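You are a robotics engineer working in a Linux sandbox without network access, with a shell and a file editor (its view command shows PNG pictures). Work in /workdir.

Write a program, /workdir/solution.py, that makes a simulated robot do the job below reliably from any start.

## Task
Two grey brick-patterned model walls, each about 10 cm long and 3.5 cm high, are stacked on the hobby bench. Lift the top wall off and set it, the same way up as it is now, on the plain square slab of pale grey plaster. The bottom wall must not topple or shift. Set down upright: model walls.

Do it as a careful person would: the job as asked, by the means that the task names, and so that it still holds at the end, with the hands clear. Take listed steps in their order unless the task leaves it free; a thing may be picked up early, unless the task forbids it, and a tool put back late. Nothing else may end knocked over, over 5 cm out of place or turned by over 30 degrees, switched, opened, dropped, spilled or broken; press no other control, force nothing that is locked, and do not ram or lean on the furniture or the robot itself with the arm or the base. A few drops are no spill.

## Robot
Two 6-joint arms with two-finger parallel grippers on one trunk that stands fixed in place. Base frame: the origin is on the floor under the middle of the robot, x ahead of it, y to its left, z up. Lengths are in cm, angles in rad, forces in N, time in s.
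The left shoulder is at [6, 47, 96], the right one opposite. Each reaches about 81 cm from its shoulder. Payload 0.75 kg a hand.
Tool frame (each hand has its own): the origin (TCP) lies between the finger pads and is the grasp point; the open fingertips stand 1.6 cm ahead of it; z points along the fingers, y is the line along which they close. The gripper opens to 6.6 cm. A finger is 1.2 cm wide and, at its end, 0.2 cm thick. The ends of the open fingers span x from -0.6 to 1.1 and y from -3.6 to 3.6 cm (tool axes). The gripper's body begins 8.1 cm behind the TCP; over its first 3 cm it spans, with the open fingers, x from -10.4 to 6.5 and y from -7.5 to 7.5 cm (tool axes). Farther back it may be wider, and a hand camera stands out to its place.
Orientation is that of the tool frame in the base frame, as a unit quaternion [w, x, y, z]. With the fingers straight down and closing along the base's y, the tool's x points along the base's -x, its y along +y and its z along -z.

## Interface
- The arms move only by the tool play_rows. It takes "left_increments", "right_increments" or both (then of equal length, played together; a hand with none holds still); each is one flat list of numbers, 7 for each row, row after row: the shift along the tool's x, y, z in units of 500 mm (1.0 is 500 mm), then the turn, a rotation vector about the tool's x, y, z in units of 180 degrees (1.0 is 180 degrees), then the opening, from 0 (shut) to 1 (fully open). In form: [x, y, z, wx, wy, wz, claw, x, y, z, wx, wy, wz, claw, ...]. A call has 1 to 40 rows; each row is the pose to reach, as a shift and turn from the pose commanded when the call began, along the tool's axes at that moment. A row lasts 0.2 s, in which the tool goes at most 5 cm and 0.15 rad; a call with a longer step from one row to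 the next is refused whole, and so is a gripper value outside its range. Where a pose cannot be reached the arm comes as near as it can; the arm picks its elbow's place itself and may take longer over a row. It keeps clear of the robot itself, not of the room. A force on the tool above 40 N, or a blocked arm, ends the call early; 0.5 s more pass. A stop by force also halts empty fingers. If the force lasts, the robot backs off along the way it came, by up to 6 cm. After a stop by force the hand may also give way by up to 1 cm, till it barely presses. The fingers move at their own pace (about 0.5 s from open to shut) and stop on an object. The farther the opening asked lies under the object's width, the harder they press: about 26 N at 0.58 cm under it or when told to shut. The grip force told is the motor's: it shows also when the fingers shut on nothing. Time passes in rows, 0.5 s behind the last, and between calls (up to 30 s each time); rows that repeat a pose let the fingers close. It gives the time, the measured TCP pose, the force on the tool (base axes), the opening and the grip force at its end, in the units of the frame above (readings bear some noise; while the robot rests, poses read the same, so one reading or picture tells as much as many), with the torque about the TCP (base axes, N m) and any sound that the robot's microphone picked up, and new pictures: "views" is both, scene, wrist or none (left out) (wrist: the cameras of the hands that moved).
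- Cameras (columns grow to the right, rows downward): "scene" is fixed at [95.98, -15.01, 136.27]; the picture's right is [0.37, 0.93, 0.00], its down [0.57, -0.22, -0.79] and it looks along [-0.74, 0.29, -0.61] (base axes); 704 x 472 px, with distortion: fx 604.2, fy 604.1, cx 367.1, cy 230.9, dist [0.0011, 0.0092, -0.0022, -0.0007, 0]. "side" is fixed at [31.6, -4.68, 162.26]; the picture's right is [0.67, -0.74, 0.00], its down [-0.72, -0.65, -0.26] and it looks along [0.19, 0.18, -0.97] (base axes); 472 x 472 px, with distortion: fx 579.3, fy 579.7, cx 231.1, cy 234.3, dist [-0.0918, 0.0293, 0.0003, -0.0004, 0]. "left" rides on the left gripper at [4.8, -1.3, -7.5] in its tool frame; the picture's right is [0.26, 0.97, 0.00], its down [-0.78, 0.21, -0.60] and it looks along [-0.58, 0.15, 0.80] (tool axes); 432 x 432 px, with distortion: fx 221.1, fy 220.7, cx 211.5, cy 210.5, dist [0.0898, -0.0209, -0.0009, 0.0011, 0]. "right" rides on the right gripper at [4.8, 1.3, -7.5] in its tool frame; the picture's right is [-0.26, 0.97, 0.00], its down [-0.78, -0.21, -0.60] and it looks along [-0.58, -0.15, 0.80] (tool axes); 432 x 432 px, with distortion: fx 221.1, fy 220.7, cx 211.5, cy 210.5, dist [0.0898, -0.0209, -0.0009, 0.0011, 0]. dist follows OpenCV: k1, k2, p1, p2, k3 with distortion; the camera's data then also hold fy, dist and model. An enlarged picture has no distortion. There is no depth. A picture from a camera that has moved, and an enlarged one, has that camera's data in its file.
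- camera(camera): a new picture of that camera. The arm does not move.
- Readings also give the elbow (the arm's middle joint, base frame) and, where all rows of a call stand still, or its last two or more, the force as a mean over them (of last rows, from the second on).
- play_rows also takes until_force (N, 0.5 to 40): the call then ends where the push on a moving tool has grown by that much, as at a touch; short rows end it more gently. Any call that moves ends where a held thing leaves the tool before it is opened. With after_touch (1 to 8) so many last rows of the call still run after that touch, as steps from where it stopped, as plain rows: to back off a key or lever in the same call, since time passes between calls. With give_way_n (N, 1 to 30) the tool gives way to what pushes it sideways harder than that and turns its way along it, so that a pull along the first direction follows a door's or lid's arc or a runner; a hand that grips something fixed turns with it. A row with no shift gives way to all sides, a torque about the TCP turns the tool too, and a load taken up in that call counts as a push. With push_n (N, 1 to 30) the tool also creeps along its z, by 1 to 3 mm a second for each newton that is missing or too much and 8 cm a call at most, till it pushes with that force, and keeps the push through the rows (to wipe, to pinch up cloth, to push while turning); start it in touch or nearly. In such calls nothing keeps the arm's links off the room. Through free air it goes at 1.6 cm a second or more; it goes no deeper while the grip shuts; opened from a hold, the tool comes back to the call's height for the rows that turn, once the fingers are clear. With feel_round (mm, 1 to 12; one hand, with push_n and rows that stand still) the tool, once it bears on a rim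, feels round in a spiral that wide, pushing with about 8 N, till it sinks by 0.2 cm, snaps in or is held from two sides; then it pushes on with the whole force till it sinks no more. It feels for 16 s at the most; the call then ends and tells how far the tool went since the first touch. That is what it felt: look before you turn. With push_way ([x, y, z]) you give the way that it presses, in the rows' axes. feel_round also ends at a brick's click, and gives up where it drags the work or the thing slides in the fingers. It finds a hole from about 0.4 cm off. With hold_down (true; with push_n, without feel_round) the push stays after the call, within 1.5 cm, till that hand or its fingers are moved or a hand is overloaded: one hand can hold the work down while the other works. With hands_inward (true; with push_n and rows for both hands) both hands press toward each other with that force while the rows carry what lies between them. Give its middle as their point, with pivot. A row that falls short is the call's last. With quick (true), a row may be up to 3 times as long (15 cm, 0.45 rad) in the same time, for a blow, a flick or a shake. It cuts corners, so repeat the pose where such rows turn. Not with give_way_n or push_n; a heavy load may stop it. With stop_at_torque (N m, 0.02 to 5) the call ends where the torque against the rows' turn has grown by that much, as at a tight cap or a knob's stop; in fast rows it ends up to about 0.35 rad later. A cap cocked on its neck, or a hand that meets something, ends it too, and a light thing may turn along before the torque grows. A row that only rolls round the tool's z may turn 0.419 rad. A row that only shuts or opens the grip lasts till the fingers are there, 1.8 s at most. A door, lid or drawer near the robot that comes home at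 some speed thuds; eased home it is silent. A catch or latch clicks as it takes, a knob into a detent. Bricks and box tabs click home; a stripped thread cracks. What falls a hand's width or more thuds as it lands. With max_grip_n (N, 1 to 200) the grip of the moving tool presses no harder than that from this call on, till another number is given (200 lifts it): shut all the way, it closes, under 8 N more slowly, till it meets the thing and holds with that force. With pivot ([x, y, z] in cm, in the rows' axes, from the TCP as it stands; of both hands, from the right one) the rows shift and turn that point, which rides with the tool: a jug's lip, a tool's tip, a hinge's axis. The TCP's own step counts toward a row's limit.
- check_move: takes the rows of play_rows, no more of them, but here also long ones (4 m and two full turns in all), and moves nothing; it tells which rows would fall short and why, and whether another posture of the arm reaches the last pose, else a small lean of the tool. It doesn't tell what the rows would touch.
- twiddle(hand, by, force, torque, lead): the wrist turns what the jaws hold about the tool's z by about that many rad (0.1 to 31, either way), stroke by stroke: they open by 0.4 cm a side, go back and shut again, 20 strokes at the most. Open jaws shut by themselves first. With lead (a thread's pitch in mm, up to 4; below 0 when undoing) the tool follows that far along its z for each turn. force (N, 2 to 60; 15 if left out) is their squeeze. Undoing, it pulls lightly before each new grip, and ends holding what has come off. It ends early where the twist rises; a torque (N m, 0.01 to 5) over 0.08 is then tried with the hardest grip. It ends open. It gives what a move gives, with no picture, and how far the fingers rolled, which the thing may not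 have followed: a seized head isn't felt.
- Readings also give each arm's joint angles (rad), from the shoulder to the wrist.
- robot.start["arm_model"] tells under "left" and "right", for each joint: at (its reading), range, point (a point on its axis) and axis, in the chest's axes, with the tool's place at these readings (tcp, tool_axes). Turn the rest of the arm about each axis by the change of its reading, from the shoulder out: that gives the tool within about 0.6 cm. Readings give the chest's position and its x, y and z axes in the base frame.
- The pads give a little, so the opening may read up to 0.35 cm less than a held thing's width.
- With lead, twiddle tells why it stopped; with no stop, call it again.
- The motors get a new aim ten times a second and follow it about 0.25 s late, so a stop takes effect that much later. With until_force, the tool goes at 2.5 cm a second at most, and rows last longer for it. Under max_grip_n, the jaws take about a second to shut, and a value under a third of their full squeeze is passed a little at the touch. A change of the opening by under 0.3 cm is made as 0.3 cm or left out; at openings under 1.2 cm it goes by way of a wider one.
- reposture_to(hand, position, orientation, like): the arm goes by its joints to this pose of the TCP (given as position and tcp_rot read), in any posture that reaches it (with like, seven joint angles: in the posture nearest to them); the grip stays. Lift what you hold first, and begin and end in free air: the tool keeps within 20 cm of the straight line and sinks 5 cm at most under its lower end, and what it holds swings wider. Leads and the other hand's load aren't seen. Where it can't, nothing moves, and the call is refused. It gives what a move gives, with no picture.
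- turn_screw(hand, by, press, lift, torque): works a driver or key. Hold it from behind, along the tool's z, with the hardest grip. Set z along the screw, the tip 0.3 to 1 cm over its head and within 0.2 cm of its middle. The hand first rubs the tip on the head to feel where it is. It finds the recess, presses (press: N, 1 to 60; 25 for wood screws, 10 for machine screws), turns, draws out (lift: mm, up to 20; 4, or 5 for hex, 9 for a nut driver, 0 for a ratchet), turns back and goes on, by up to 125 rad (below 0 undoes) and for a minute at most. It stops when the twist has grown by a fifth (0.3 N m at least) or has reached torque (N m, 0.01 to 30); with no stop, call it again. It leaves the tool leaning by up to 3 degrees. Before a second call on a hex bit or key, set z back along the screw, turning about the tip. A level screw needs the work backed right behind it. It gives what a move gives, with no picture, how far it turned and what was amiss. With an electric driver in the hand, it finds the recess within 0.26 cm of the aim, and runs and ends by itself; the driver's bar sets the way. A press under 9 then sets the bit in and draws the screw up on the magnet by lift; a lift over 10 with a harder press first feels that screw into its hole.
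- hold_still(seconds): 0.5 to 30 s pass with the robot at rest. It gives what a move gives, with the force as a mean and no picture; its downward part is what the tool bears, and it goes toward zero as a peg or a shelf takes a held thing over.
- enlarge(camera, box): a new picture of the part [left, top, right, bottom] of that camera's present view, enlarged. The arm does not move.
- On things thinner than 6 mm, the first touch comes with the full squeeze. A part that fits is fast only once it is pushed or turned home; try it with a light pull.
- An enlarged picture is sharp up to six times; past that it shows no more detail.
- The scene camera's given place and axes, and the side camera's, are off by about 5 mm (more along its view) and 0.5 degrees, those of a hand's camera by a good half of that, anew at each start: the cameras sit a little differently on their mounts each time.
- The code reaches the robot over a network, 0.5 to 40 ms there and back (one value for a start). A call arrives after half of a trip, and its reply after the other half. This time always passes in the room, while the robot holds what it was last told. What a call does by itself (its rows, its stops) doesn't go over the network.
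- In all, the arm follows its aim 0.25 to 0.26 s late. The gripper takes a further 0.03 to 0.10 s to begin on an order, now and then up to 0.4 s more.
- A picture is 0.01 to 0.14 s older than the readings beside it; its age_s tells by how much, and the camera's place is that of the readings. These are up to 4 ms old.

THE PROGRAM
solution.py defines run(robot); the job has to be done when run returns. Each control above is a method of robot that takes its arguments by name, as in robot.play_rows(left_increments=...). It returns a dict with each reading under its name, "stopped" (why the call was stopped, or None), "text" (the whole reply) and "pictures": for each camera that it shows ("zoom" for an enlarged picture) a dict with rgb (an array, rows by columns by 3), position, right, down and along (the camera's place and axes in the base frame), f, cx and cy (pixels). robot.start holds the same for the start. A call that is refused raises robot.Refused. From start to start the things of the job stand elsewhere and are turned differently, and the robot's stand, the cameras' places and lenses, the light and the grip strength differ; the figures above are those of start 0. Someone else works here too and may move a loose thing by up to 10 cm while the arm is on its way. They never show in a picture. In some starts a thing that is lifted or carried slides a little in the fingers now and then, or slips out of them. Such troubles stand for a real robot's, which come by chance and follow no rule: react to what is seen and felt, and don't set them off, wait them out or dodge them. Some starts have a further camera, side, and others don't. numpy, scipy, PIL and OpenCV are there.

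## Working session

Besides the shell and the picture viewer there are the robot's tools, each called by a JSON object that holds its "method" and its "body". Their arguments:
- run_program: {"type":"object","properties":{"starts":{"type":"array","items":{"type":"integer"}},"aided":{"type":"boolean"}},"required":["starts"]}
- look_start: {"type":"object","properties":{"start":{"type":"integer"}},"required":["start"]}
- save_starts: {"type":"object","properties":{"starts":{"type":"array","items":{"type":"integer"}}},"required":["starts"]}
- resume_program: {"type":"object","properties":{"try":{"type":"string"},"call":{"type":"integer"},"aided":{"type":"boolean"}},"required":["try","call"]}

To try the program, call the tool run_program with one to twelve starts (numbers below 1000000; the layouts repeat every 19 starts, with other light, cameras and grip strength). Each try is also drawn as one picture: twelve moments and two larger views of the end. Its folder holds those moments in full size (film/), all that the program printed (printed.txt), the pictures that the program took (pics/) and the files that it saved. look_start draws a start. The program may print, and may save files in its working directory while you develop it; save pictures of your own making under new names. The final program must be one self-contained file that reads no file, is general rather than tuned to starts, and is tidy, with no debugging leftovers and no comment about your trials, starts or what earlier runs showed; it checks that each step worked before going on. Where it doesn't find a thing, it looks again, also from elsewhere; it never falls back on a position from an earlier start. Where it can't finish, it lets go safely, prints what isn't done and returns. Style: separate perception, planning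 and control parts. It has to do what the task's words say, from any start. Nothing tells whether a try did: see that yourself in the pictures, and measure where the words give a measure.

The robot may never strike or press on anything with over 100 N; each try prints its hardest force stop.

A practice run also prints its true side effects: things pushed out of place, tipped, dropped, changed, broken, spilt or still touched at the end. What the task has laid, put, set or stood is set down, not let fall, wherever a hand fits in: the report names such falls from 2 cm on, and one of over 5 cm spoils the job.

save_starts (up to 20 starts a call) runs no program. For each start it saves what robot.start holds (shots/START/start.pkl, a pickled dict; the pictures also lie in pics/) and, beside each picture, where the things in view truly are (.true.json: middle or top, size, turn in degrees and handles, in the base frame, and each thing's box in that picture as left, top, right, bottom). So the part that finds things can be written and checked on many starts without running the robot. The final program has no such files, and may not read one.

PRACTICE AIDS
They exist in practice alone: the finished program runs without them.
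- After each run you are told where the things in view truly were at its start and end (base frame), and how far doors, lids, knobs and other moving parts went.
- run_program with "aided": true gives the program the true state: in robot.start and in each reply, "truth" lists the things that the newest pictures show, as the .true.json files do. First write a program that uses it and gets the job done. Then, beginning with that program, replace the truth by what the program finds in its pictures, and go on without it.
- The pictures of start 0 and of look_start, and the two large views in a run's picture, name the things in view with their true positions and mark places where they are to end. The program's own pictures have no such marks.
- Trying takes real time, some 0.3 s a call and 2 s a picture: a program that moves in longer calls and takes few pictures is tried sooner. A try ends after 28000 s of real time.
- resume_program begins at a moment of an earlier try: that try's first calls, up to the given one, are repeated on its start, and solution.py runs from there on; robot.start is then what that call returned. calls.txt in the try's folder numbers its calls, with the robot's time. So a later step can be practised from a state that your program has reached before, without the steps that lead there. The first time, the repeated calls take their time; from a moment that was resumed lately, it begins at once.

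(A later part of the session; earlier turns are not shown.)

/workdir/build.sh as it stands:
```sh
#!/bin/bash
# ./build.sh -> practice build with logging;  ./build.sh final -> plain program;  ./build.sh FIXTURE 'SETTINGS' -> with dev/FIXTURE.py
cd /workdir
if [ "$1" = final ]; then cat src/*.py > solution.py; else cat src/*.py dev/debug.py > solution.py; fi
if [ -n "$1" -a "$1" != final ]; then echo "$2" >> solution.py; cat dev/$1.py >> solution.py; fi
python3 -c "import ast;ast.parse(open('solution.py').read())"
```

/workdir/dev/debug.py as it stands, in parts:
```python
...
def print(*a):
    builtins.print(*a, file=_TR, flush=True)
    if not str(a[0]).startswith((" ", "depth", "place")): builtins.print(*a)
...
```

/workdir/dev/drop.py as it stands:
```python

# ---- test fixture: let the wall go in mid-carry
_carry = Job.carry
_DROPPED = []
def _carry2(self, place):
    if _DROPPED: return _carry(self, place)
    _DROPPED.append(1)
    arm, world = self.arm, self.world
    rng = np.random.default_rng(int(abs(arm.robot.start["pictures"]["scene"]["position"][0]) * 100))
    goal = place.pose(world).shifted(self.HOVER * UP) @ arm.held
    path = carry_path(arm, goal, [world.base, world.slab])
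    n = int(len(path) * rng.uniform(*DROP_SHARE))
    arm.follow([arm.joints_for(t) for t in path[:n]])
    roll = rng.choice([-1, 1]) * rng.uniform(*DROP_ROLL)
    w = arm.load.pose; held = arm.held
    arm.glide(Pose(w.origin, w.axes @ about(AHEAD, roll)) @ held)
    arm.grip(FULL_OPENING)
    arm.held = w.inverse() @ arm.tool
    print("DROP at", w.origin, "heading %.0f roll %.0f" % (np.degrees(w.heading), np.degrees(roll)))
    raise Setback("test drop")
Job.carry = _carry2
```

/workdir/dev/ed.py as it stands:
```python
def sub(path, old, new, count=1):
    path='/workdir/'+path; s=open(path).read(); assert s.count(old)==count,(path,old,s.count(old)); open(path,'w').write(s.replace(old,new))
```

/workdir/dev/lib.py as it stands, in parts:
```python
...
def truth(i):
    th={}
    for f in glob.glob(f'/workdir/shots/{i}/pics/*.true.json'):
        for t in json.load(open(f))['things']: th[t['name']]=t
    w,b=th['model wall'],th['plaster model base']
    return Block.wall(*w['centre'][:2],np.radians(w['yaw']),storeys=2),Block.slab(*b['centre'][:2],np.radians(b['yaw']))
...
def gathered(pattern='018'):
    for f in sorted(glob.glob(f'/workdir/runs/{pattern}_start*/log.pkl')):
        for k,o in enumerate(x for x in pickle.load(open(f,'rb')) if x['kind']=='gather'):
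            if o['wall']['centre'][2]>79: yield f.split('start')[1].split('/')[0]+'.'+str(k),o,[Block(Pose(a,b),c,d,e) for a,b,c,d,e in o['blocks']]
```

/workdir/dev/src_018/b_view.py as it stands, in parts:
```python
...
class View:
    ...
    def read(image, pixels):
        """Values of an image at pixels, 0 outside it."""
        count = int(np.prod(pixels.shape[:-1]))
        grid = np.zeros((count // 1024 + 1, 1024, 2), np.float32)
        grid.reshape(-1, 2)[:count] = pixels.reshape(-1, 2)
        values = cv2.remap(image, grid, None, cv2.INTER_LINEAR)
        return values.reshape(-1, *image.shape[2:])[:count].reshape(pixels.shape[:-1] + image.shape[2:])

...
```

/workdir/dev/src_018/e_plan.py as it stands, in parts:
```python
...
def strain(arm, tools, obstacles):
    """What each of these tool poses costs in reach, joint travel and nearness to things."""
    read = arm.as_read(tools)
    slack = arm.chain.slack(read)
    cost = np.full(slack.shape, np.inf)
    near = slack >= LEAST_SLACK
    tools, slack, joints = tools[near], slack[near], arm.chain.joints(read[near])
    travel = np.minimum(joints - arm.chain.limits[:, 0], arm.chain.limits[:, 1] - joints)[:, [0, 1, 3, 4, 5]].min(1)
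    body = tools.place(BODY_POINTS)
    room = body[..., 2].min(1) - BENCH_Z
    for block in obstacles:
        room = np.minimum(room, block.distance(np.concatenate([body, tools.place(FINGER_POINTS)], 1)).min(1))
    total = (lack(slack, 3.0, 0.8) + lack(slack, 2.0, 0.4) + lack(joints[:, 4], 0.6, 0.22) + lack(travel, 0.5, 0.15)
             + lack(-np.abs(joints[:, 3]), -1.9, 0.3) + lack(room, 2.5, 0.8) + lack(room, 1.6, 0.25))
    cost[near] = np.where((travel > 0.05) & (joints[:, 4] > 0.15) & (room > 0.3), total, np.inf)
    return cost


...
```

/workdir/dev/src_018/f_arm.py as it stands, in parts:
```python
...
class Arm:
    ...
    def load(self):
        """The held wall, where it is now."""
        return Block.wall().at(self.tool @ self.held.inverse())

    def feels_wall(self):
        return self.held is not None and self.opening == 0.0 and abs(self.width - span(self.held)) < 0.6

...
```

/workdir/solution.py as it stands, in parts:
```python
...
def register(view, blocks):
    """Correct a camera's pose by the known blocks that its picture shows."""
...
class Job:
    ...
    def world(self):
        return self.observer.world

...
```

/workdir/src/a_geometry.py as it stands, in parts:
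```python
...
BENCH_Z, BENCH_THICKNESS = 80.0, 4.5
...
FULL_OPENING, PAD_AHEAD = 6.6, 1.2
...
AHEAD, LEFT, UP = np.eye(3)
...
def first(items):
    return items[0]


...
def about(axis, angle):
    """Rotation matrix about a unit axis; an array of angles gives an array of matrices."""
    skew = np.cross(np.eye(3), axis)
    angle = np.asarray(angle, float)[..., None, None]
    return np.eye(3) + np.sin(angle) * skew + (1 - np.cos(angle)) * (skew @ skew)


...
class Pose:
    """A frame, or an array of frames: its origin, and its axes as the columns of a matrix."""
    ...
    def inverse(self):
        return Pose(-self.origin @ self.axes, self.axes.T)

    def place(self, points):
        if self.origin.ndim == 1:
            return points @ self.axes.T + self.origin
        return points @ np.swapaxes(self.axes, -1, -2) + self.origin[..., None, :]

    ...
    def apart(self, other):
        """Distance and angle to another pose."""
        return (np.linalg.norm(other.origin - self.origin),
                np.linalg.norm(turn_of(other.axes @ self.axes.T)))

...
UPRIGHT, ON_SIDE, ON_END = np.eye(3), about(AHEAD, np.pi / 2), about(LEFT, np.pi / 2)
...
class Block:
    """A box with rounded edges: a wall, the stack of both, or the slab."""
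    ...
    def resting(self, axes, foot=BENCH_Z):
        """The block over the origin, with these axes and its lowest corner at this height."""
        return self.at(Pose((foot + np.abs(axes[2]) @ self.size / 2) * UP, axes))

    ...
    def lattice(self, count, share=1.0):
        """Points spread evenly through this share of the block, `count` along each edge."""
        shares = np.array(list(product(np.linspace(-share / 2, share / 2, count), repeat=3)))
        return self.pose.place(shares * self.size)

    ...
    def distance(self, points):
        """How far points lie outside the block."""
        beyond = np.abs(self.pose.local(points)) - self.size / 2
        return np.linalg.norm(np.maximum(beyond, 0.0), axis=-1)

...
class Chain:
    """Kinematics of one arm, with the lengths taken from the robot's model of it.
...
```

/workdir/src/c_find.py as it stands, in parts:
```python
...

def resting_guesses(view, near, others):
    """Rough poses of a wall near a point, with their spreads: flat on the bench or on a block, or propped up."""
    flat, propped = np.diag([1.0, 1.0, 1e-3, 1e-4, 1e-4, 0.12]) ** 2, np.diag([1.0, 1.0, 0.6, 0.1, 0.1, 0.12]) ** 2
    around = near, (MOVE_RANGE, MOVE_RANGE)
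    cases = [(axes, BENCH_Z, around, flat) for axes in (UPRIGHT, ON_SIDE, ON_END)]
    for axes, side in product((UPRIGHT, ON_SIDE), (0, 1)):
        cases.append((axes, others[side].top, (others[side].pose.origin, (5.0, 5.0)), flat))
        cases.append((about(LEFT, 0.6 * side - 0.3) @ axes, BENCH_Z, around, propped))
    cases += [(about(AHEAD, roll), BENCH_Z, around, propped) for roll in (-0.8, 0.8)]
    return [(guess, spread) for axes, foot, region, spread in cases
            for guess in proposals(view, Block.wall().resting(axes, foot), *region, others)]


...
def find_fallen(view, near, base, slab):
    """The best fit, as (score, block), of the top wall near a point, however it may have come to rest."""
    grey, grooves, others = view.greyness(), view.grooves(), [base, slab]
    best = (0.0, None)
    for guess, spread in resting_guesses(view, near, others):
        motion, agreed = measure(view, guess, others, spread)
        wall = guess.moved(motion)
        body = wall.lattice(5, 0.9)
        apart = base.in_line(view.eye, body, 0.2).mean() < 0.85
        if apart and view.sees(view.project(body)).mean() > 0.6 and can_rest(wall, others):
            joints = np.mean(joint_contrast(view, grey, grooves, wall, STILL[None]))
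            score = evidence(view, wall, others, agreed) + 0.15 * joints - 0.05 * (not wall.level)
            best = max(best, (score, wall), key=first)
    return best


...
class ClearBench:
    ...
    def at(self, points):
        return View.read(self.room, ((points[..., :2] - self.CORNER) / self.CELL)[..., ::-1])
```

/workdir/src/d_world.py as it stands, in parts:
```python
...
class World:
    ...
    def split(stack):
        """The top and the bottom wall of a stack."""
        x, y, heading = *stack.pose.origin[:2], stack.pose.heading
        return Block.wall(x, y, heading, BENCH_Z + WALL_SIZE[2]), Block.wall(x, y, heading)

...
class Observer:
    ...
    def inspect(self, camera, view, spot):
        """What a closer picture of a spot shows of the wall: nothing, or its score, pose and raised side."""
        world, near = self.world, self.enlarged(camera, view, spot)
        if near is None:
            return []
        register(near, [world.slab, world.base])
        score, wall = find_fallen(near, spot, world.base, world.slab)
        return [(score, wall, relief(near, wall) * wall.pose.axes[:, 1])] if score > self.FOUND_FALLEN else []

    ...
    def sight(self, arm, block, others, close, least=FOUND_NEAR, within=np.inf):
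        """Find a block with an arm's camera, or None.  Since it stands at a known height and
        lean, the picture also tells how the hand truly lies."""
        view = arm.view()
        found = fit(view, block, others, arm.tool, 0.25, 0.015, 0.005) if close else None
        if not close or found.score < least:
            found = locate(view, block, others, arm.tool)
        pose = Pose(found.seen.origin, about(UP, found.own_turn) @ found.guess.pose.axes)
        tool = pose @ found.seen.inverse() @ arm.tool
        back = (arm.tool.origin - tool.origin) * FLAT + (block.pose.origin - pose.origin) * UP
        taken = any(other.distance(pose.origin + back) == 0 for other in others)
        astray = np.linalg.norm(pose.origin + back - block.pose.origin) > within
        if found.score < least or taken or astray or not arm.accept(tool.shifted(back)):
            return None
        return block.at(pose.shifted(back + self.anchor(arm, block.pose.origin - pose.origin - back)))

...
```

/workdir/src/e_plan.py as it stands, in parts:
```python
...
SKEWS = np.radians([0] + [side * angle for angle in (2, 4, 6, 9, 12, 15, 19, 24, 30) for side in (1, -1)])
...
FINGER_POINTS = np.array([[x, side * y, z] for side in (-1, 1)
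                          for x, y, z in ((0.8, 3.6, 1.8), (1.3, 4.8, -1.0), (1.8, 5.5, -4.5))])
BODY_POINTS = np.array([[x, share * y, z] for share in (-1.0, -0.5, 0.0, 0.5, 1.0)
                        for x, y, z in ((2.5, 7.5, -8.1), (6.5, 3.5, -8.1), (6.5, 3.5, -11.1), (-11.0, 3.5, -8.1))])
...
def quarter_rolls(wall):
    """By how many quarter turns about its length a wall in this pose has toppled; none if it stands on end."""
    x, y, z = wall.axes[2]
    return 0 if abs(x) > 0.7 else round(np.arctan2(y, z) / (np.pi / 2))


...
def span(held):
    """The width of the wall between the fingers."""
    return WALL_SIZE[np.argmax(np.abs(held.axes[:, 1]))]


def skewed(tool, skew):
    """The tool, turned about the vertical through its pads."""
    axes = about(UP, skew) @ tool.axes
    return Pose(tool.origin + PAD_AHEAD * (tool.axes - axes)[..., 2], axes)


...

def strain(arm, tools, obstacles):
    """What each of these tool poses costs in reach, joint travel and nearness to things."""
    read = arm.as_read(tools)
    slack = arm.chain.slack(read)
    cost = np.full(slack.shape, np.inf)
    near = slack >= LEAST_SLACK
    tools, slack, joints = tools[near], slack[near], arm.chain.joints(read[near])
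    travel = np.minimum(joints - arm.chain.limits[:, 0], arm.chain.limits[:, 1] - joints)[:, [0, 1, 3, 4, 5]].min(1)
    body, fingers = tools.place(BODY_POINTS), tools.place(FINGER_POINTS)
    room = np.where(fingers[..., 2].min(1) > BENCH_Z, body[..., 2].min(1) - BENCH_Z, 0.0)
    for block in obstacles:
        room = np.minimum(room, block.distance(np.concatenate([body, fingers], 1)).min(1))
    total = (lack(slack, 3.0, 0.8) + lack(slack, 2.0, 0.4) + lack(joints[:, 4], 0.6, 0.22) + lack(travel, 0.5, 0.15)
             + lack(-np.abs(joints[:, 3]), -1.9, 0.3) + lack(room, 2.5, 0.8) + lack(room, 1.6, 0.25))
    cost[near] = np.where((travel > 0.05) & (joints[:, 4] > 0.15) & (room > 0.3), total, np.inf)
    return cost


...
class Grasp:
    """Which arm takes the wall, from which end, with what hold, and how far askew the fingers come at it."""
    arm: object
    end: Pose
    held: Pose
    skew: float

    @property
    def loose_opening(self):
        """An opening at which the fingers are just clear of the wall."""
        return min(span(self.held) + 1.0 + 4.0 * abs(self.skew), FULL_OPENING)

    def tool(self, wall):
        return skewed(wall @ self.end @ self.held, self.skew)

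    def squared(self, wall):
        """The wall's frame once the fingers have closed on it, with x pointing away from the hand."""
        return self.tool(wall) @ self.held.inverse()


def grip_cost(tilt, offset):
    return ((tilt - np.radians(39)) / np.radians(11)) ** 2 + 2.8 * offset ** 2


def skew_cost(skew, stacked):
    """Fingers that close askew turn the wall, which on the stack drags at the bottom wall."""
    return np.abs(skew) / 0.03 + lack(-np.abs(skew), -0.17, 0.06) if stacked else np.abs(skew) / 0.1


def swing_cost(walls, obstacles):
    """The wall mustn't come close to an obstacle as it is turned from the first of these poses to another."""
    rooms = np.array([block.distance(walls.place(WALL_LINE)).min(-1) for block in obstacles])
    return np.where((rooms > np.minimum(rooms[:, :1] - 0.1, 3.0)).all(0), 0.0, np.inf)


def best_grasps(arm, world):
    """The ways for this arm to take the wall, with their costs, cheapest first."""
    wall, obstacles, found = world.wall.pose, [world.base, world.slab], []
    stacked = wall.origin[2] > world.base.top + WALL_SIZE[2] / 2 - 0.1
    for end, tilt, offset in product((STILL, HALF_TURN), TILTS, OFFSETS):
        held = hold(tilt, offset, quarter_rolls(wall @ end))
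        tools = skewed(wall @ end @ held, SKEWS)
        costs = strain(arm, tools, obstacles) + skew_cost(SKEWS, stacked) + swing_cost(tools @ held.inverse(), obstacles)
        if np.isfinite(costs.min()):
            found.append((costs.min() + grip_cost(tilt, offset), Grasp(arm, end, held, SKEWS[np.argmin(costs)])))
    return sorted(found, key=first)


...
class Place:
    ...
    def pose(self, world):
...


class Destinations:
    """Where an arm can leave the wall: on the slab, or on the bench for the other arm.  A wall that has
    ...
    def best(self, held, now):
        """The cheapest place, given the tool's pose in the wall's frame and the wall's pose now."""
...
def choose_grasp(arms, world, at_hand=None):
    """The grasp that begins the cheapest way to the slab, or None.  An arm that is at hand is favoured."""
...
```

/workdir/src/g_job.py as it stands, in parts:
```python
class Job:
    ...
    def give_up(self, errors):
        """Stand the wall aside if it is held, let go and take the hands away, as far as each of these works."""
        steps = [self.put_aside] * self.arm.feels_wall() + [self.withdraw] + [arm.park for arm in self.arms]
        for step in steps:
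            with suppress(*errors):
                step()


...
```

View /workdir/runs/019_start4/film.png

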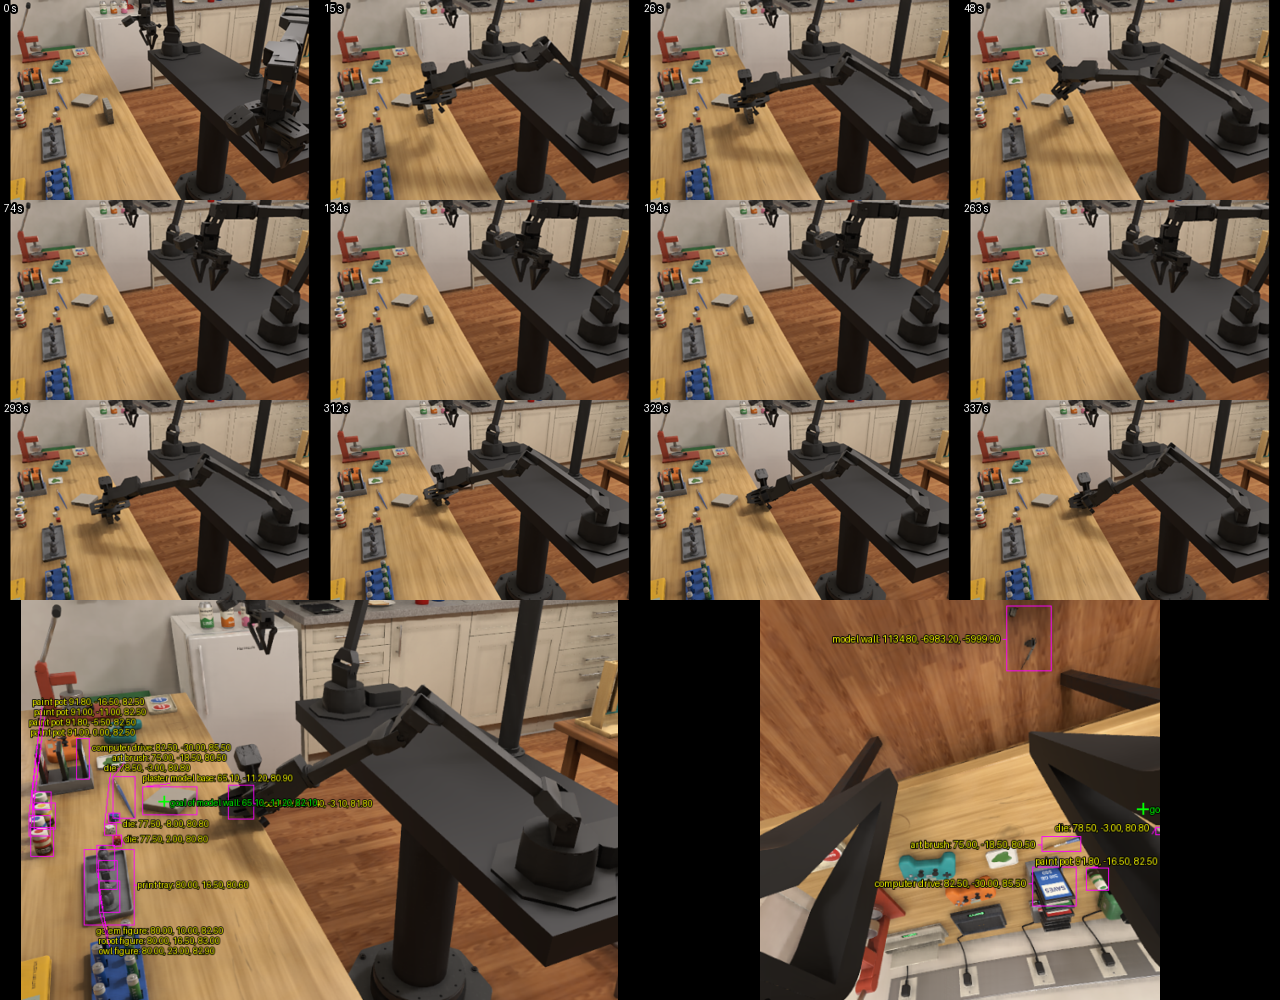

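```bash
cd /workdir && python3 - <<'E'
import sys; sys.path.insert(0,'dev')
from ed import sub
sub('src/c_find.py','''def resting_guesses(view, near, others):
    """Rough poses of a wall near a point, with their spreads: flat on the bench or on a block, or propped up."""''','''def resting_guesses(view, near, base, slab):
    """Rough poses of a wall near a point, with their spreads: flat on the bench or on the slab, or propped up."""''')
sub('src/c_find.py','''    for axes, side in product((UPRIGHT, ON_SIDE), (0, 1)):
        cases.append((axes, others[side].top, (others[side].pose.origin, (5.0, 5.0)), flat))
        cases.append((about(LEFT, 0.6 * side - 0.3) @ axes, BENCH_Z, around, propped))
''','''    for axes in (UPRIGHT, ON_SIDE):
        cases.append((axes, slab.top, (slab.pose.origin, (5.0, 5.0)), flat))
        cases += [(about(LEFT, pitch) @ axes, BENCH_Z, around, propped) for pitch in (-0.3, 0.3)]
''')
sub('src/c_find.py','''Block.wall().resting(axes, foot), *region, others)]''','''Block.wall().resting(axes, foot), *region, [base, slab])]''')
sub('src/c_find.py','resting_guesses(view, near, others):','resting_guesses(view, near, base, slab):')
sub('src/c_find.py','body, 0.2).mean() < 0.85','body, 0.2).mean() < 0.7')
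sub('src/d_world.py','''astray = np.linalg.norm(pose.origin + back - block.pose.origin) > within''','''astray = found.seen.apart(block.pose)[0] > within''')
sub('src/g_job.py','''        steps = [self.put_aside] * self.arm.feels_wall() + [self.withdraw] + [arm.park for arm in self.arms]
        for step in steps:
''','''        steps = [self.put_aside] if self.arm.feels_wall() else []
        for step in steps + [self.withdraw] + [arm.park for arm in self.arms]:
''')
E
cat > dev/t11.py <<'E'
exec(open('/workdir/dev/lib.py').read())
from types import SimpleNamespace as NS
cases=[]
for name,o,B in gathered():
    t=o['wall'];tilt=t.get('tilt') or 0;i=int(name.split('.')[0])
    if t['centre'][2]>84.5: continue
    base=[x for x in o['truth'] if 'wall' in x['name'] and x is not t][0]; sl=[x for x in o['truth'] if 'plaster' in x['name']][0]
    A=about(UP,np.radians(t['yaw']))@(about(AHEAD,np.radians(tilt)) if tilt>45 else UPRIGHT)
    cases.append((name,i,Block.wall().at(Pose(np.array(t['centre'],float),A)),Block.wall(*base['centre'][:2],np.radians(base['yaw'])),Block.slab(*sl['centre'][:2],np.radians(sl['yaw']))))
T=truth(14);cases.append(('14up',14,Block.wall().at(Pose(np.array([67,-12.4,81.8]),about(UP,np.radians(-108))@about(AHEAD,np.pi))),Block.wall(53.9,10,-np.pi/2),T[1]))
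T=truth(0);cases.append(('0prop',0,Block.wall().at(Pose(np.array([57.6,10.5,82.7]),about(UP,np.radians(-104))@about(LEFT,-.18))),Block.wall(54.7,15,-np.pi/2),T[1]))
sel=sys.argv[1:]
for name,i,wall,base,slab in cases:
    if sel and name not in sel: continue
    s=pickle.load(open(f'shots/{i}/start.pkl','rb'));m=pickle.load(open(f'/tmp/bench{i}.pkl','rb'))
    w=NS(wall=wall,base=base,slab=slab,bench=m)
    arms=[NS(side=k,chain=Chain(s,k),as_read=lambda t:t) for k in('left','right')]
    gap=[b.distance(wall.lattice(9)).min() for b in (base,slab)]
    t0=time.time();out=f'{name} {wall.pose.origin} h {np.degrees(wall.pose.heading):.0f} rolls {quarter_rolls(wall.pose)} gaps {np.array(gap)} grasps {[len(best_grasps(a,w)) for a in arms]}'
    for leg in range(5):
        g=choose_grasp(arms,w)
        if g is None: out+=' NONE';break
        o=arms[g.arm is arms[0]];H=g.held;P=Destinations(g.arm,o,w).best(H,g.squared(w.wall.pose));c,p=P.cost,P.pose(w)
        out+=f' | {g.arm.side[0]} sk {np.degrees(g.skew):.0f} op {getattr(g,"opening",6.6):.1f} c {c:.0f}'
        w.wall=w.wall.at(p)
        if P.on_slab:break
    print(out,'%.1fs'%(time.time()-t0))
E
python3 dev/t11.py
```

```text
10.0 [64.2 11.  81.8] h -101 rolls 2 gaps [ 0.  14.1] grasps [39, 0] | l sk 30 op 6.6 c 17 | r sk -12 op 6.6 c 2 6.2s
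12.0 [51.8  4.  81.1] h -96 rolls 1 gaps [ 0.   16.42] grasps [44, 44] | r sk -4 op 6.6 c 11 | r sk 0 op 6.6 c 2 9.9s
13.0 [48.7  3.  81.1] h -40 rolls 1 gaps [ 0.   16.29] grasps [44, 0] | l sk 0 op 6.6 c 71 | l sk 0 op 6.6 c 26 | l sk 0 op 6.6 c 24 | l sk 0 op 6.6 c 24 | l sk 0 op 6.6 c 24 21.2s
13.1 [49.   4.8 81.8] h -48 rolls 0 gaps [ 0. 18.] grasps [44, 25] | r sk -30 op 6.6 c 0 2.1s
14.0 [57.5  4.5 81.8] h -85 rolls 0 gaps [0.   4.17] grasps [44, 17] | r sk -30 op 6.6 c 1 1.0s
14.1 [59.6 -1.3 82.8] h -134 rolls 0 gaps [0. 0.] grasps [0, 44] | r sk 0 op 6.6 c 1 0.1s
16.0 [57.2  7.7 81.1] h -72 rolls 1 gaps [ 0.  18.4] grasps [44, 0] | l sk 0 op 6.6 c 70 | l sk 0 op 6.6 c 22 | r sk 0 op 6.6 c 1 10.9s
17.0 [52.7 13.  81.1] h -71 rolls 1 gaps [ 0.   16.96] grasps [44, 0] | l sk 0 op 6.6 c 70 | l sk 0 op 6.6 c 23 | r sk -6 op 6.6 c 2 11.4s
17.1 [52.9 15.3 81.1] h -131 rolls 1 gaps [ 0.   20.44] grasps [88, 3] | l sk -4 op 6.6 c 13 | r sk 0 op 6.6 c 2 7.5s
17.2 [50.9 -2.1 81.1] h -100 rolls 1 gaps [0.  9.1] grasps [44, 44] | r sk 0 op 6.6 c 11 | r sk 0 op 6.6 c 2 10.6s
17.3 [57.5 -9.3 82.2] h -18 rolls 1 gaps [0. 0.] grasps [17, 44] | r sk 4 op 6.6 c 19 | r sk 0 op 6.6 c 9 12.1s
18.0 [60.6  7.9 81.1] h -139 rolls 1 gaps [ 0.   12.56] grasps [39, 6] | l sk -30 op 6.6 c 12 | r sk 0 op 6.6 c 2 8.1s
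18.1 [55.  -1.3 81.1] h 150 rolls 1 gaps [0.   4.16] grasps [44, 44] | l sk 0 op 6.6 c 14 | r sk 0 op 6.6 c 2 11.7s
18.2 [58.8  2.3 81.1] h 25 rolls 1 gaps [0.   8.86] grasps [38, 38] | r sk 0 op 6.6 c 12 | r sk 0 op 6.6 c 2 10.8s
2.0 [57.3 11.6 81.1] h -105 rolls 1 gaps [0.   1.76] grasps [44, 0] | l sk 15 op 6.6 c 11 | l sk 0 op 6.6 c 3 5.0s
4.1 [54.7  1.1 81.8] h -87 rolls 0 gaps [0.   7.16] grasps [44, 44] | r sk -15 op 6.6 c 2 1.6s
4.2 [ 64.5 -12.   83.6] h -160 rolls 0 gaps [0. 0.] grasps [0, 44] | r sk 0 op 6.6 c 8 2.5s
4.3 [ 64.7 -11.6  83.6] h -156 rolls 0 gaps [0. 0.] grasps [0, 44] | r sk 0 op 6.6 c 8 1.3s
7.0 [64.2  1.3 81.1] h -133 rolls 1 gaps [0.   0.63] grasps [0, 9] | r sk -6 op 6.6 c 13 | r sk 0 op 6.6 c 3 6.0s
8.0 [52.3 15.8 81.1] h -79 rolls 1 gaps [ 0.   16.58] grasps [45, 0] | l sk 0 op 6.6 c 70 | l sk 0 op 6.6 c 24 | r sk -9 op 6.6 c 4 11.2s
9.0 [59.1 12.3 81.1] h -96 rolls 1 gaps [ 0.   16.39] grasps [44, 0] | l sk 12 op 6.6 c 70 | l sk 0 op 6.6 c 32 | r sk 30 op 6.6 c 0 4.2s
14up [ 67.  -12.4  81.8] h -108 rolls 2 gaps [17.54  2.62] grasps [0, 29] | r sk -24 op 6.6 c 13 | r sk 0 op 6.6 c 1 5.1s
0prop [57.6 10.5 82.7] h -104 rolls 0 gaps [0.57 0.02] grasps [0, 0] NONE 0.1s
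```

```bash
cd /workdir && python3 - <<'E'
import sys; sys.path.insert(0,'dev')
from ed import sub
sub('dev/t11.py',"base=[x for x in o['truth'] if 'wall' in x['name'] and x is not t][0]","base=max([x for x in o['truth'] if 'wall' in x['name']],key=lambda x:np.linalg.norm(np.subtract(x['centre'],t['centre'])))")
E
python3 dev/t11.py
```

```text
10.0 [64.2 11.  81.8] h -101 rolls 2 gaps [ 3.6 14.1] grasps [14, 0] | l sk 24 op 6.6 c 17 | r sk -12 op 6.6 c 2 5.8s
12.0 [51.8  4.  81.1] h -96 rolls 1 gaps [ 3.18 16.42] grasps [44, 44] | r sk -19 op 6.6 c 11 | r sk 0 op 6.6 c 2 9.0s
13.0 [48.7  3.  81.1] h -40 rolls 1 gaps [ 3.15 16.29] grasps [44, 0] | l sk 0 op 6.6 c 71 | l sk 0 op 6.6 c 23 | r sk -9 op 6.6 c 0 13.7s
13.1 [49.   4.8 81.8] h -48 rolls 0 gaps [ 3.68 18.  ] grasps [44, 25] | r sk -30 op 6.6 c 0 2.2s
14.0 [57.5  4.5 81.8] h -85 rolls 0 gaps [1.6  4.17] grasps [0, 12] | r sk -24 op 6.6 c 1 0.2s
14.1 [59.6 -1.3 82.8] h -134 rolls 0 gaps [7.26 0.  ] grasps [0, 44] | r sk 0 op 6.6 c 1 0.2s
16.0 [57.2  7.7 81.1] h -72 rolls 1 gaps [ 2.04 18.4 ] grasps [44, 0] | l sk 9 op 6.6 c 70 | l sk 0 op 6.6 c 20 | r sk -12 op 6.6 c 1 14.7s
17.0 [52.7 13.  81.1] h -71 rolls 1 gaps [ 1.86 16.96] grasps [44, 0] | l sk 6 op 6.6 c 71 | l sk 0 op 6.6 c 20 | r sk -15 op 6.6 c 1 11.9s
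17.1 [52.9 15.3 81.1] h -131 rolls 1 gaps [ 0.8  20.44] grasps [44, 3] | l sk 0 op 6.6 c 13 | r sk 0 op 6.6 c 3 8.9s
17.2 [50.9 -2.1 81.1] h -100 rolls 1 gaps [8.82 9.1 ] grasps [44, 44] | r sk 0 op 6.6 c 11 | r sk 0 op 6.6 c 2 11.1s
17.3 [57.5 -9.3 82.2] h -18 rolls 1 gaps [16.86  0.  ] grasps [17, 44] | r sk 4 op 6.6 c 11 | r sk 0 op 6.6 c 2 12.0s
18.0 [60.6  7.9 81.1] h -139 rolls 1 gaps [ 1.26 12.56] grasps [0, 0] NONE 0.1s
18.1 [55.  -1.3 81.1] h 150 rolls 1 gaps [3.48 4.16] grasps [44, 44] | l sk -15 op 6.6 c 12 | r sk 0 op 6.6 c 2 9.3s
18.2 [58.8  2.3 81.1] h 25 rolls 1 gaps [3.67 8.86] grasps [30, 38] | r sk 15 op 6.6 c 12 | r sk 0 op 6.6 c 2 10.3s
2.0 [57.3 11.6 81.1] h -105 rolls 1 gaps [1.23 1.76] grasps [4, 0] | l sk 30 op 6.6 c 11 | l sk 0 op 6.6 c 2 5.0s
4.1 [54.7  1.1 81.8] h -87 rolls 0 gaps [1.17 7.16] grasps [10, 27] | r sk -2 op 6.6 c 2 1.0s
4.2 [ 64.5 -12.   83.6] h -160 rolls 0 gaps [12.25  0.  ] grasps [0, 44] | r sk 0 op 6.6 c 2 0.1s
4.3 [ 64.7 -11.6  83.6] h -156 rolls 0 gaps [11.58  0.  ] grasps [0, 44] | r sk 0 op 6.6 c 2 0.1s
7.0 [64.2  1.3 81.1] h -133 rolls 1 gaps [1.14 0.63] grasps [0, 0] NONE 0.1s
8.0 [52.3 15.8 81.1] h -79 rolls 1 gaps [ 2.09 16.58] grasps [45, 0] | l sk 12 op 6.6 c 71 | l sk 0 op 6.6 c 23 | r sk -12 op 6.6 c 4 11.5s
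9.0 [59.1 12.3 81.1] h -96 rolls 1 gaps [ 0.63 16.39] grasps [0, 0] NONE 0.1s
14up [ 67.  -12.4  81.8] h -108 rolls 2 gaps [17.54  2.62] grasps [0, 29] | r sk -24 op 6.6 c 13 | r sk 0 op 6.6 c 1 5.3s
0prop [57.6 10.5 82.7] h -104 rolls 0 gaps [0.57 0.02] grasps [0, 0] NONE 0.1s
```

```bash
cd /workdir && cp -r src /tmp/src_before_narrow && python3 - <<'E'
import sys; sys.path.insert(0,'dev')
from ed import sub
sub('src/e_plan.py','def strain(arm, tools, obstacles):','def strain(arm, tools, obstacles, opening=FULL_OPENING):')
sub('src/e_plan.py','''    body, fingers = tools.place(BODY_POINTS), tools.place(FINGER_POINTS)
''','''    body = tools.place(BODY_POINTS)
    fingers = tools.place(FINGER_POINTS - np.sign(FINGER_POINTS * LEFT) * (FULL_OPENING - opening) / 2)
''')
sub('src/e_plan.py','''    """Which arm takes the wall, from which end, with what hold, and how far askew the fingers come at it."""''','''    """Which arm takes the wall, from which end, with what hold, and how far askew and how
    wide open the fingers come at it."""''')
sub('src/e_plan.py','''    skew: float

    @property
    def loose_opening(self):
        """An opening at which the fingers are just clear of the wall."""
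        return min(span(self.held) + 1.0 + 4.0 * abs(self.skew), FULL_OPENING)

''','''    skew: float
    opening: float

''')
sub('src/e_plan.py','''def skewed(tool, skew):''','''def loose_opening(held, skew):
    """An opening at which the fingers are just clear of the wall."""
    return np.minimum(span(held) + 1.0 + 4.0 * np.abs(skew), FULL_OPENING)


def skewed(tool, skew):''')
s=open('src/e_plan.py').read()
a=s.index('        costs = strain(arm, tools, obstacles) + skew_cost('); b=s.index('    return sorted(found, key=first)')
s=s[:a]+'''        costs = grip_cost(tilt, offset) + skew_cost(SKEWS, stacked) + swing_cost(tools @ held.inverse(), obstacles)
        ways = []
        for opening, extra in ((FULL_OPENING, 0.0), (span(held) + 2.2, 2.0), (span(held) + 1.2, 6.0)):
            totals = costs + extra + strain(arm, tools, obstacles, opening)
            totals[loose_opening(held, SKEWS) > opening] = np.inf
            ways.append((totals.min(), Grasp(arm, end, held, SKEWS[np.argmin(totals)], opening)))
        found += [way for way in [min(ways, key=first)] if np.isfinite(first(way))]
'''+s[b:]
open('src/e_plan.py','w').write(s)
E
python3 dev/t11.py
```

```text
10.0 [64.2 11.  81.8] h -101 rolls 2 gaps [ 3.6 14.1] grasps [14, 0] | l sk 24 op 6.6 c 17 | r sk -12 op 6.6 c 2 5.7s
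12.0 [51.8  4.  81.1] h -96 rolls 1 gaps [ 3.18 16.42] grasps [44, 44] | r sk -19 op 6.6 c 11 | r sk 0 op 6.6 c 2 8.8s
13.0 [48.7  3.  81.1] h -40 rolls 1 gaps [ 3.15 16.29] grasps [44, 0] | l sk 0 op 6.6 c 71 | l sk 0 op 6.6 c 23 | r sk -9 op 6.6 c 0 12.0s
13.1 [49.   4.8 81.8] h -48 rolls 0 gaps [ 3.68 18.  ] grasps [44, 25] | r sk -30 op 6.6 c 0 1.8s
14.0 [57.5  4.5 81.8] h -85 rolls 0 gaps [1.6  4.17] grasps [0, 12] | r sk -24 op 6.6 c 1 0.3s
14.1 [59.6 -1.3 82.8] h -134 rolls 0 gaps [7.26 0.  ] grasps [0, 44] | r sk 0 op 6.6 c 1 0.2s
16.0 [57.2  7.7 81.1] h -72 rolls 1 gaps [ 2.04 18.4 ] grasps [44, 0] | l sk 9 op 6.6 c 70 | l sk 0 op 6.6 c 20 | r sk -12 op 6.6 c 1 12.5s
17.0 [52.7 13.  81.1] h -71 rolls 1 gaps [ 1.86 16.96] grasps [44, 0] | l sk 6 op 5.8 c 71 | l sk 0 op 6.6 c 20 | r sk -15 op 6.6 c 1 11.8s
17.1 [52.9 15.3 81.1] h -131 rolls 1 gaps [ 0.8  20.44] grasps [50, 3] | l sk 0 op 6.6 c 13 | r sk 0 op 6.6 c 3 9.8s
17.2 [50.9 -2.1 81.1] h -100 rolls 1 gaps [8.82 9.1 ] grasps [44, 44] | r sk 0 op 6.6 c 11 | r sk 0 op 6.6 c 2 12.0s
17.3 [57.5 -9.3 82.2] h -18 rolls 1 gaps [16.86  0.  ] grasps [17, 44] | r sk 4 op 6.6 c 11 | r sk 0 op 6.6 c 2 12.9s
18.0 [60.6  7.9 81.1] h -139 rolls 1 gaps [ 1.26 12.56] grasps [0, 0] NONE 0.3s
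18.1 [55.  -1.3 81.1] h 150 rolls 1 gaps [3.48 4.16] grasps [44, 44] | l sk -15 op 6.6 c 12 | r sk 0 op 6.6 c 2 9.9s
18.2 [58.8  2.3 81.1] h 25 rolls 1 gaps [3.67 8.86] grasps [30, 38] | r sk 15 op 6.6 c 12 | r sk 0 op 6.6 c 2 11.2s
2.0 [57.3 11.6 81.1] h -105 rolls 1 gaps [1.23 1.76] grasps [4, 0] | l sk 30 op 6.6 c 11 | l sk 0 op 6.6 c 2 6.0s
4.1 [54.7  1.1 81.8] h -87 rolls 0 gaps [1.17 7.16] grasps [10, 27] | r sk -2 op 6.6 c 2 1.3s
4.2 [ 64.5 -12.   83.6] h -160 rolls 0 gaps [12.25  0.  ] grasps [0, 44] | r sk 0 op 6.6 c 2 0.3s
4.3 [ 64.7 -11.6  83.6] h -156 rolls 0 gaps [11.58  0.  ] grasps [0, 44] | r sk 0 op 6.6 c 2 0.3s
7.0 [64.2  1.3 81.1] h -133 rolls 1 gaps [1.14 0.63] grasps [0, 0] NONE 0.3s
8.0 [52.3 15.8 81.1] h -79 rolls 1 gaps [ 2.09 16.58] grasps [45, 0] | l sk 12 op 6.6 c 71 | l sk 0 op 6.6 c 23 | r sk -12 op 6.6 c 4 13.0s
9.0 [59.1 12.3 81.1] h -96 rolls 1 gaps [ 0.63 16.39] grasps [0, 0] NONE 0.3s
14up [ 67.  -12.4  81.8] h -108 rolls 2 gaps [17.54  2.62] grasps [0, 41] | r sk -15 op 4.4 c 14 | r sk 0 op 6.6 c 1 5.9s
0prop [57.6 10.5 82.7] h -104 rolls 0 gaps [0.57 0.02] grasps [0, 0] NONE 0.3s
```

```bash
cd /workdir && rm -rf src && cp -r /tmp/src_before_narrow src && python3 - <<'E'
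import sys; sys.path.insert(0,'dev')
from ed import sub
sub('src/d_world.py','''        register(near, [world.slab, world.base])
''','''        register(near, sorted([world.slab, world.base], key=lambda block: -block.distance(spot)))
''')
E
./build.sh drop 'DROP_SHARE=(.0,.35); DROP_ROLL=(.0,.01)' && sed -i 's/    arm.follow(\[arm.joints_for(t) for t in path\[:n\]\])/    arm.follow([arm.joints_for(t) for t in path[:n + 1]])/' dev/drop.py && ./build.sh drop 'DROP_SHARE=(.0,.35); DROP_ROLL=(.0,.01)'; tail -18 solution.py; cut -c1-170 runs/019_start13/trace.txt | grep -v "flex\|search\|sync" | sed -n '/DROP/,/top side/p' | head -70
```

```text
_DROPPED = []
def _carry2(self, place):
    if _DROPPED: return _carry(self, place)
    _DROPPED.append(1)
    arm, world = self.arm, self.world
    rng = np.random.default_rng(int(abs(arm.robot.start["pictures"]["scene"]["position"][0]) * 100))
    goal = place.pose(world).shifted(self.HOVER * UP) @ arm.held
    path = carry_path(arm, goal, [world.base, world.slab])
    n = int(len(path) * rng.uniform(*DROP_SHARE))
    arm.follow([arm.joints_for(t) for t in path[:n + 1]])
    roll = rng.choice([-1, 1]) * rng.uniform(*DROP_ROLL)
    w = arm.load.pose; held = arm.held
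    arm.glide(Pose(w.origin, w.axes @ about(AHEAD, roll)) @ held)
    arm.grip(FULL_OPENING)
    arm.held = w.inverse() @ arm.tool
    print("DROP at", w.origin, "heading %.0f roll %.0f" % (np.degrees(w.heading), np.degrees(roll)))
    raise Setback("test drop")
Job.carry = _carry2
DROP at [ 60.9  -18.04  86.68] heading 65 roll 30
Setback: test drop.
  t=43.6 grip 6.6: width 6.56 force 0.0 at [ 60.5  -19.63  87.49]
  t=45.7 right rows 6 at [ 60.05 -22.64  93.55] err [ 0.01 -0.12 -0.45] dq [ -3  13 -10  -7  11   2] way [-1 -1  1 -1  1  1] mid [  0 -29  -2   9  -2  -1] slack 8.3 F [23
  t=47.8 right rows 6 at [ 59.27 -28.43  93.64] err [0.08 0.14 0.09] dq [ 3  0 -4 -1 -4  7] way [-1 -1  1 -1  1 -1] mid [ -2 -28   0   9   1  -6] slack 9.3 F [23.3, 1.0, 
   truth [([57.6, -17.3, 82.9], -107.0, 90), ([60.7, -20.2, 80.9], 114.0, 0), ([58.0, 5.0, 81.8], -90.0, 0)]
   measure#15 wall shift [-2.62  0.49 -0.87] turn [-0.37  0.79  7.97] agreed 0.89
     evidence 0.83
   measure#16 wall shift [-0.75  0.62  0.21] turn [ 0.75  0.82 -5.71] agreed 0.25
     evidence 0.53
   measure#17 wall shift [-0.46 -0.52 -0.66] turn [-0.87 -0.17  1.06] agreed 0.48
     evidence 0.59
   measure#18 wall shift [ 1.    0.11 -0.36] turn [-1.79 -0.32 10.96] agreed 0.71
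     evidence 0.75
   measure#19 wall shift [-0.33  0.03 -0.08] turn [-0.01  0.1   3.79] agreed 0.20
     evidence 0.47
  grasp right span 2.2 tilt 33 off -0.0 skew 0
  t=52.0 right rows 8 at [ 55.2  -27.24  92.62] err [-0.14 -0.01  0.01] dq [ -2  -2   4   7   4 -11] way [ 1 -1  1 -1 -1  1] mid [ -1 -27  -3   4  -2   2] slack 10.5 F [2
   truth [([57.6, -17.3, 82.9], -107.0, 90), ([60.7, -20.2, 80.9], 114.0, 0), ([58.0, 5.0, 81.8], -90.0, 0)]
   truth [([57.6, -17.3, 82.9], -107.0, 90), ([60.7, -20.2, 80.9], 114.0, 0), ([58.0, 5.0, 81.8], -90.0, 0)]
   truth [([57.6, -17.3, 82.9], -107.0, 90), ([60.7, -20.2, 80.9], 114.0, 0), ([58.0, 5.0, 81.8], -90.0, 0)]
   measure#20 wall shift [-0.87 -0.35  0.36] turn [ 0.28 -0.3   2.28] agreed 0.76
     evidence 0.77
   measure#21 wall shift [-0.32 -0.27 -0.34] turn [-0.27  0.03  2.21] agreed 0.55
     evidence 0.70
   measure#22 wall shift [0.59 0.41 0.72] turn [ 0.46 -0.62 -1.93] agreed 0.16
     evidence 0.40
   measure#23 wall shift [1.19 0.86 1.34] turn [ 0.34 -0.91  5.97] agreed 0.28
     evidence 0.57
   measure#24 wall shift [-0.13 -0.4  -1.22] turn [-1.61  0.73  0.66] agreed 0.43
     evidence 0.62
  grasp right span 2.2 tilt 33 off -0.0 skew 0
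  t=55.9 right rows 7 at [ 57.44 -21.31  88.07] err [-0.07 -0.   -0.03] dq [ 2 -3  6 -3 -5  5] way [ 1  1 -1 -1 -1  1] mid [ -2 -25  -7   7   2  -1] slack 7.7 F [-22.6, -
   truth [([57.6, -17.3, 82.9], -107.0, 90), ([60.7, -20.2, 80.9], 114.0, 0), ([58.0, 5.0, 81.8], -90.0, 0)]
   measure#25 wall shift [-0.43  0.59 -0.6 ] turn [ 0.43 -1.35  0.46] agreed 0.77
     evidence 0.79
   measure#26 wall shift [-0.76 -0.41  0.37] turn [0.94 1.25 8.28] agreed 0.28
     evidence 0.56
   measure#27 wall shift [-0.81  0.14  0.12] turn [ 0.24 -0.12 10.99] agreed 0.54
     evidence 0.64
   measure#28 wall shift [ 0.41 -0.6  -0.3 ] turn [-0.45  0.22 -1.01] agreed 0.34
     evidence 0.34
   measure#29 wall shift [ 0.89  0.46 -0.92] turn [ 0.49  1.35 -3.96] agreed 0.37
     evidence 0.50
  grasp right span 2.2 tilt 33 off -0.0 skew 0
  t=58.9 right rows 2 at [ 57.02 -20.8   87.94] err [ 0.03 -0.03 -0.17] dq [ 0  4 -2 -1  0  5] way [ 1 -1  1  1 -1 -1] mid [ -1 -28  -6   8   3  -5] slack 8.5 F [25.5, 7.
  t=61.0 right rows 6 at [ 58.08 -18.15  84.6 ] err [-0.06 -0.15 -0.01] dq [-3 -2  4  4  3 -6] way [ 1  1 -1  1 -1  1] mid [  1 -26  -9   4   0  -1] slack 6.9 F [-21.6, -
   truth [([57.6, -17.3, 82.9], -107.0, 90), ([60.7, -20.2, 80.9], 114.0, 0), ([58.0, 5.0, 81.8], -90.0, 0)]
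   measure#30 wall shift [-0.37  0.09 -0.36] turn [ 0.51 -0.33 -0.23] agreed 0.64
     evidence 0.69
  t=62.4 right rows 1 at [ 58.01 -18.04  84.97] err [ 0.27 -0.11  0.37] dq [-4 -2 -8  0  4 -3] way [ 1 -1  1  1 -1 -1] mid [  4 -25  -3   4  -2   2] slack 7.5 F [25.5, 7.
  t=63.5 right rows 1 at [ 58.07 -18.04  84.97] err [ 0.33 -0.11  0.37] dq [-4 -4 -3  3 -5 -1] way [ 1  1  1  1 -1  1] mid [  7 -22  -1   2   2   3] slack 7.5 F [-0.9, -4
  t=64.7 right rows 1 at [ 58.03 -18.06  84.96] err [ 0.29 -0.12  0.36] dq [-4 -5 -1  3 -5 -3] way [ 1  1  1 -1  1  1] mid [  9 -18   0   0   6   5] slack 7.5 F [17.5, 2.
  t=66.0 grip 3.2: width 3.62 force 13.5 at [ 58.05 -18.07  84.91]
  t=67.1 grip 0.0: width 3.59 force 23.6 at [ 58.05 -18.05  84.93]
Setback: the fingers did not close on the wall.
  t=68.4 grip 6.6: width 6.52 force 0.1 at [ 57.5  -17.45  84.87]
  t=70.9 right rows 8 at [ 56.07 -19.42  93.11] err [-0.51  0.36 -0.9 ] dq [ 9 10 10 -1  0  4] way [-1 -1 -1 -1  1  1] mid [  2 -25  -8   1   6   2] slack 7.6 F [-1.9, 0.
  t=72.9 right rows 5 at [ 54.06 -24.84  93.22] err [0.05 0.22 0.11] dq [  4   4 -10  -1   7   1] way [-1 -1  1  1 -1 -1] mid [  0 -28   0   2   1   1] slack 11.2 F [22.6
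   truth [([58.9, -17.3, 82.9], -107.0, 90), ([60.4, -19.7, 80.9], 115.0, 0), ([58.0, 5.0, 81.8], -90.0, 0)]
   measure#31 wall shift [ 0.93 -0.13  0.62] turn [-0.55 -1.14  0.52] agreed 0.70
     evidence 0.75
   measure#32 wall shift [-0.14  0.04 -0.3 ] turn [-0.91 -0.49  7.19] agreed 0.35
     evidence 0.60
   measure#33 wall shift [-0.3  -1.31 -0.19] turn [ 0.86 -1.16 20.59] agreed 0.57
     evidence 0.69
   measure#34 wall shift [2.45 0.6  0.73] turn [ 0.17 -2.23 -5.81] agreed 0.34
     evidence 0.57
   measure#35 wall shift [-0.5   0.32 -0.14] turn [ 0.28  0.4  -2.1 ] agreed 0.20
     evidence 0.43
```

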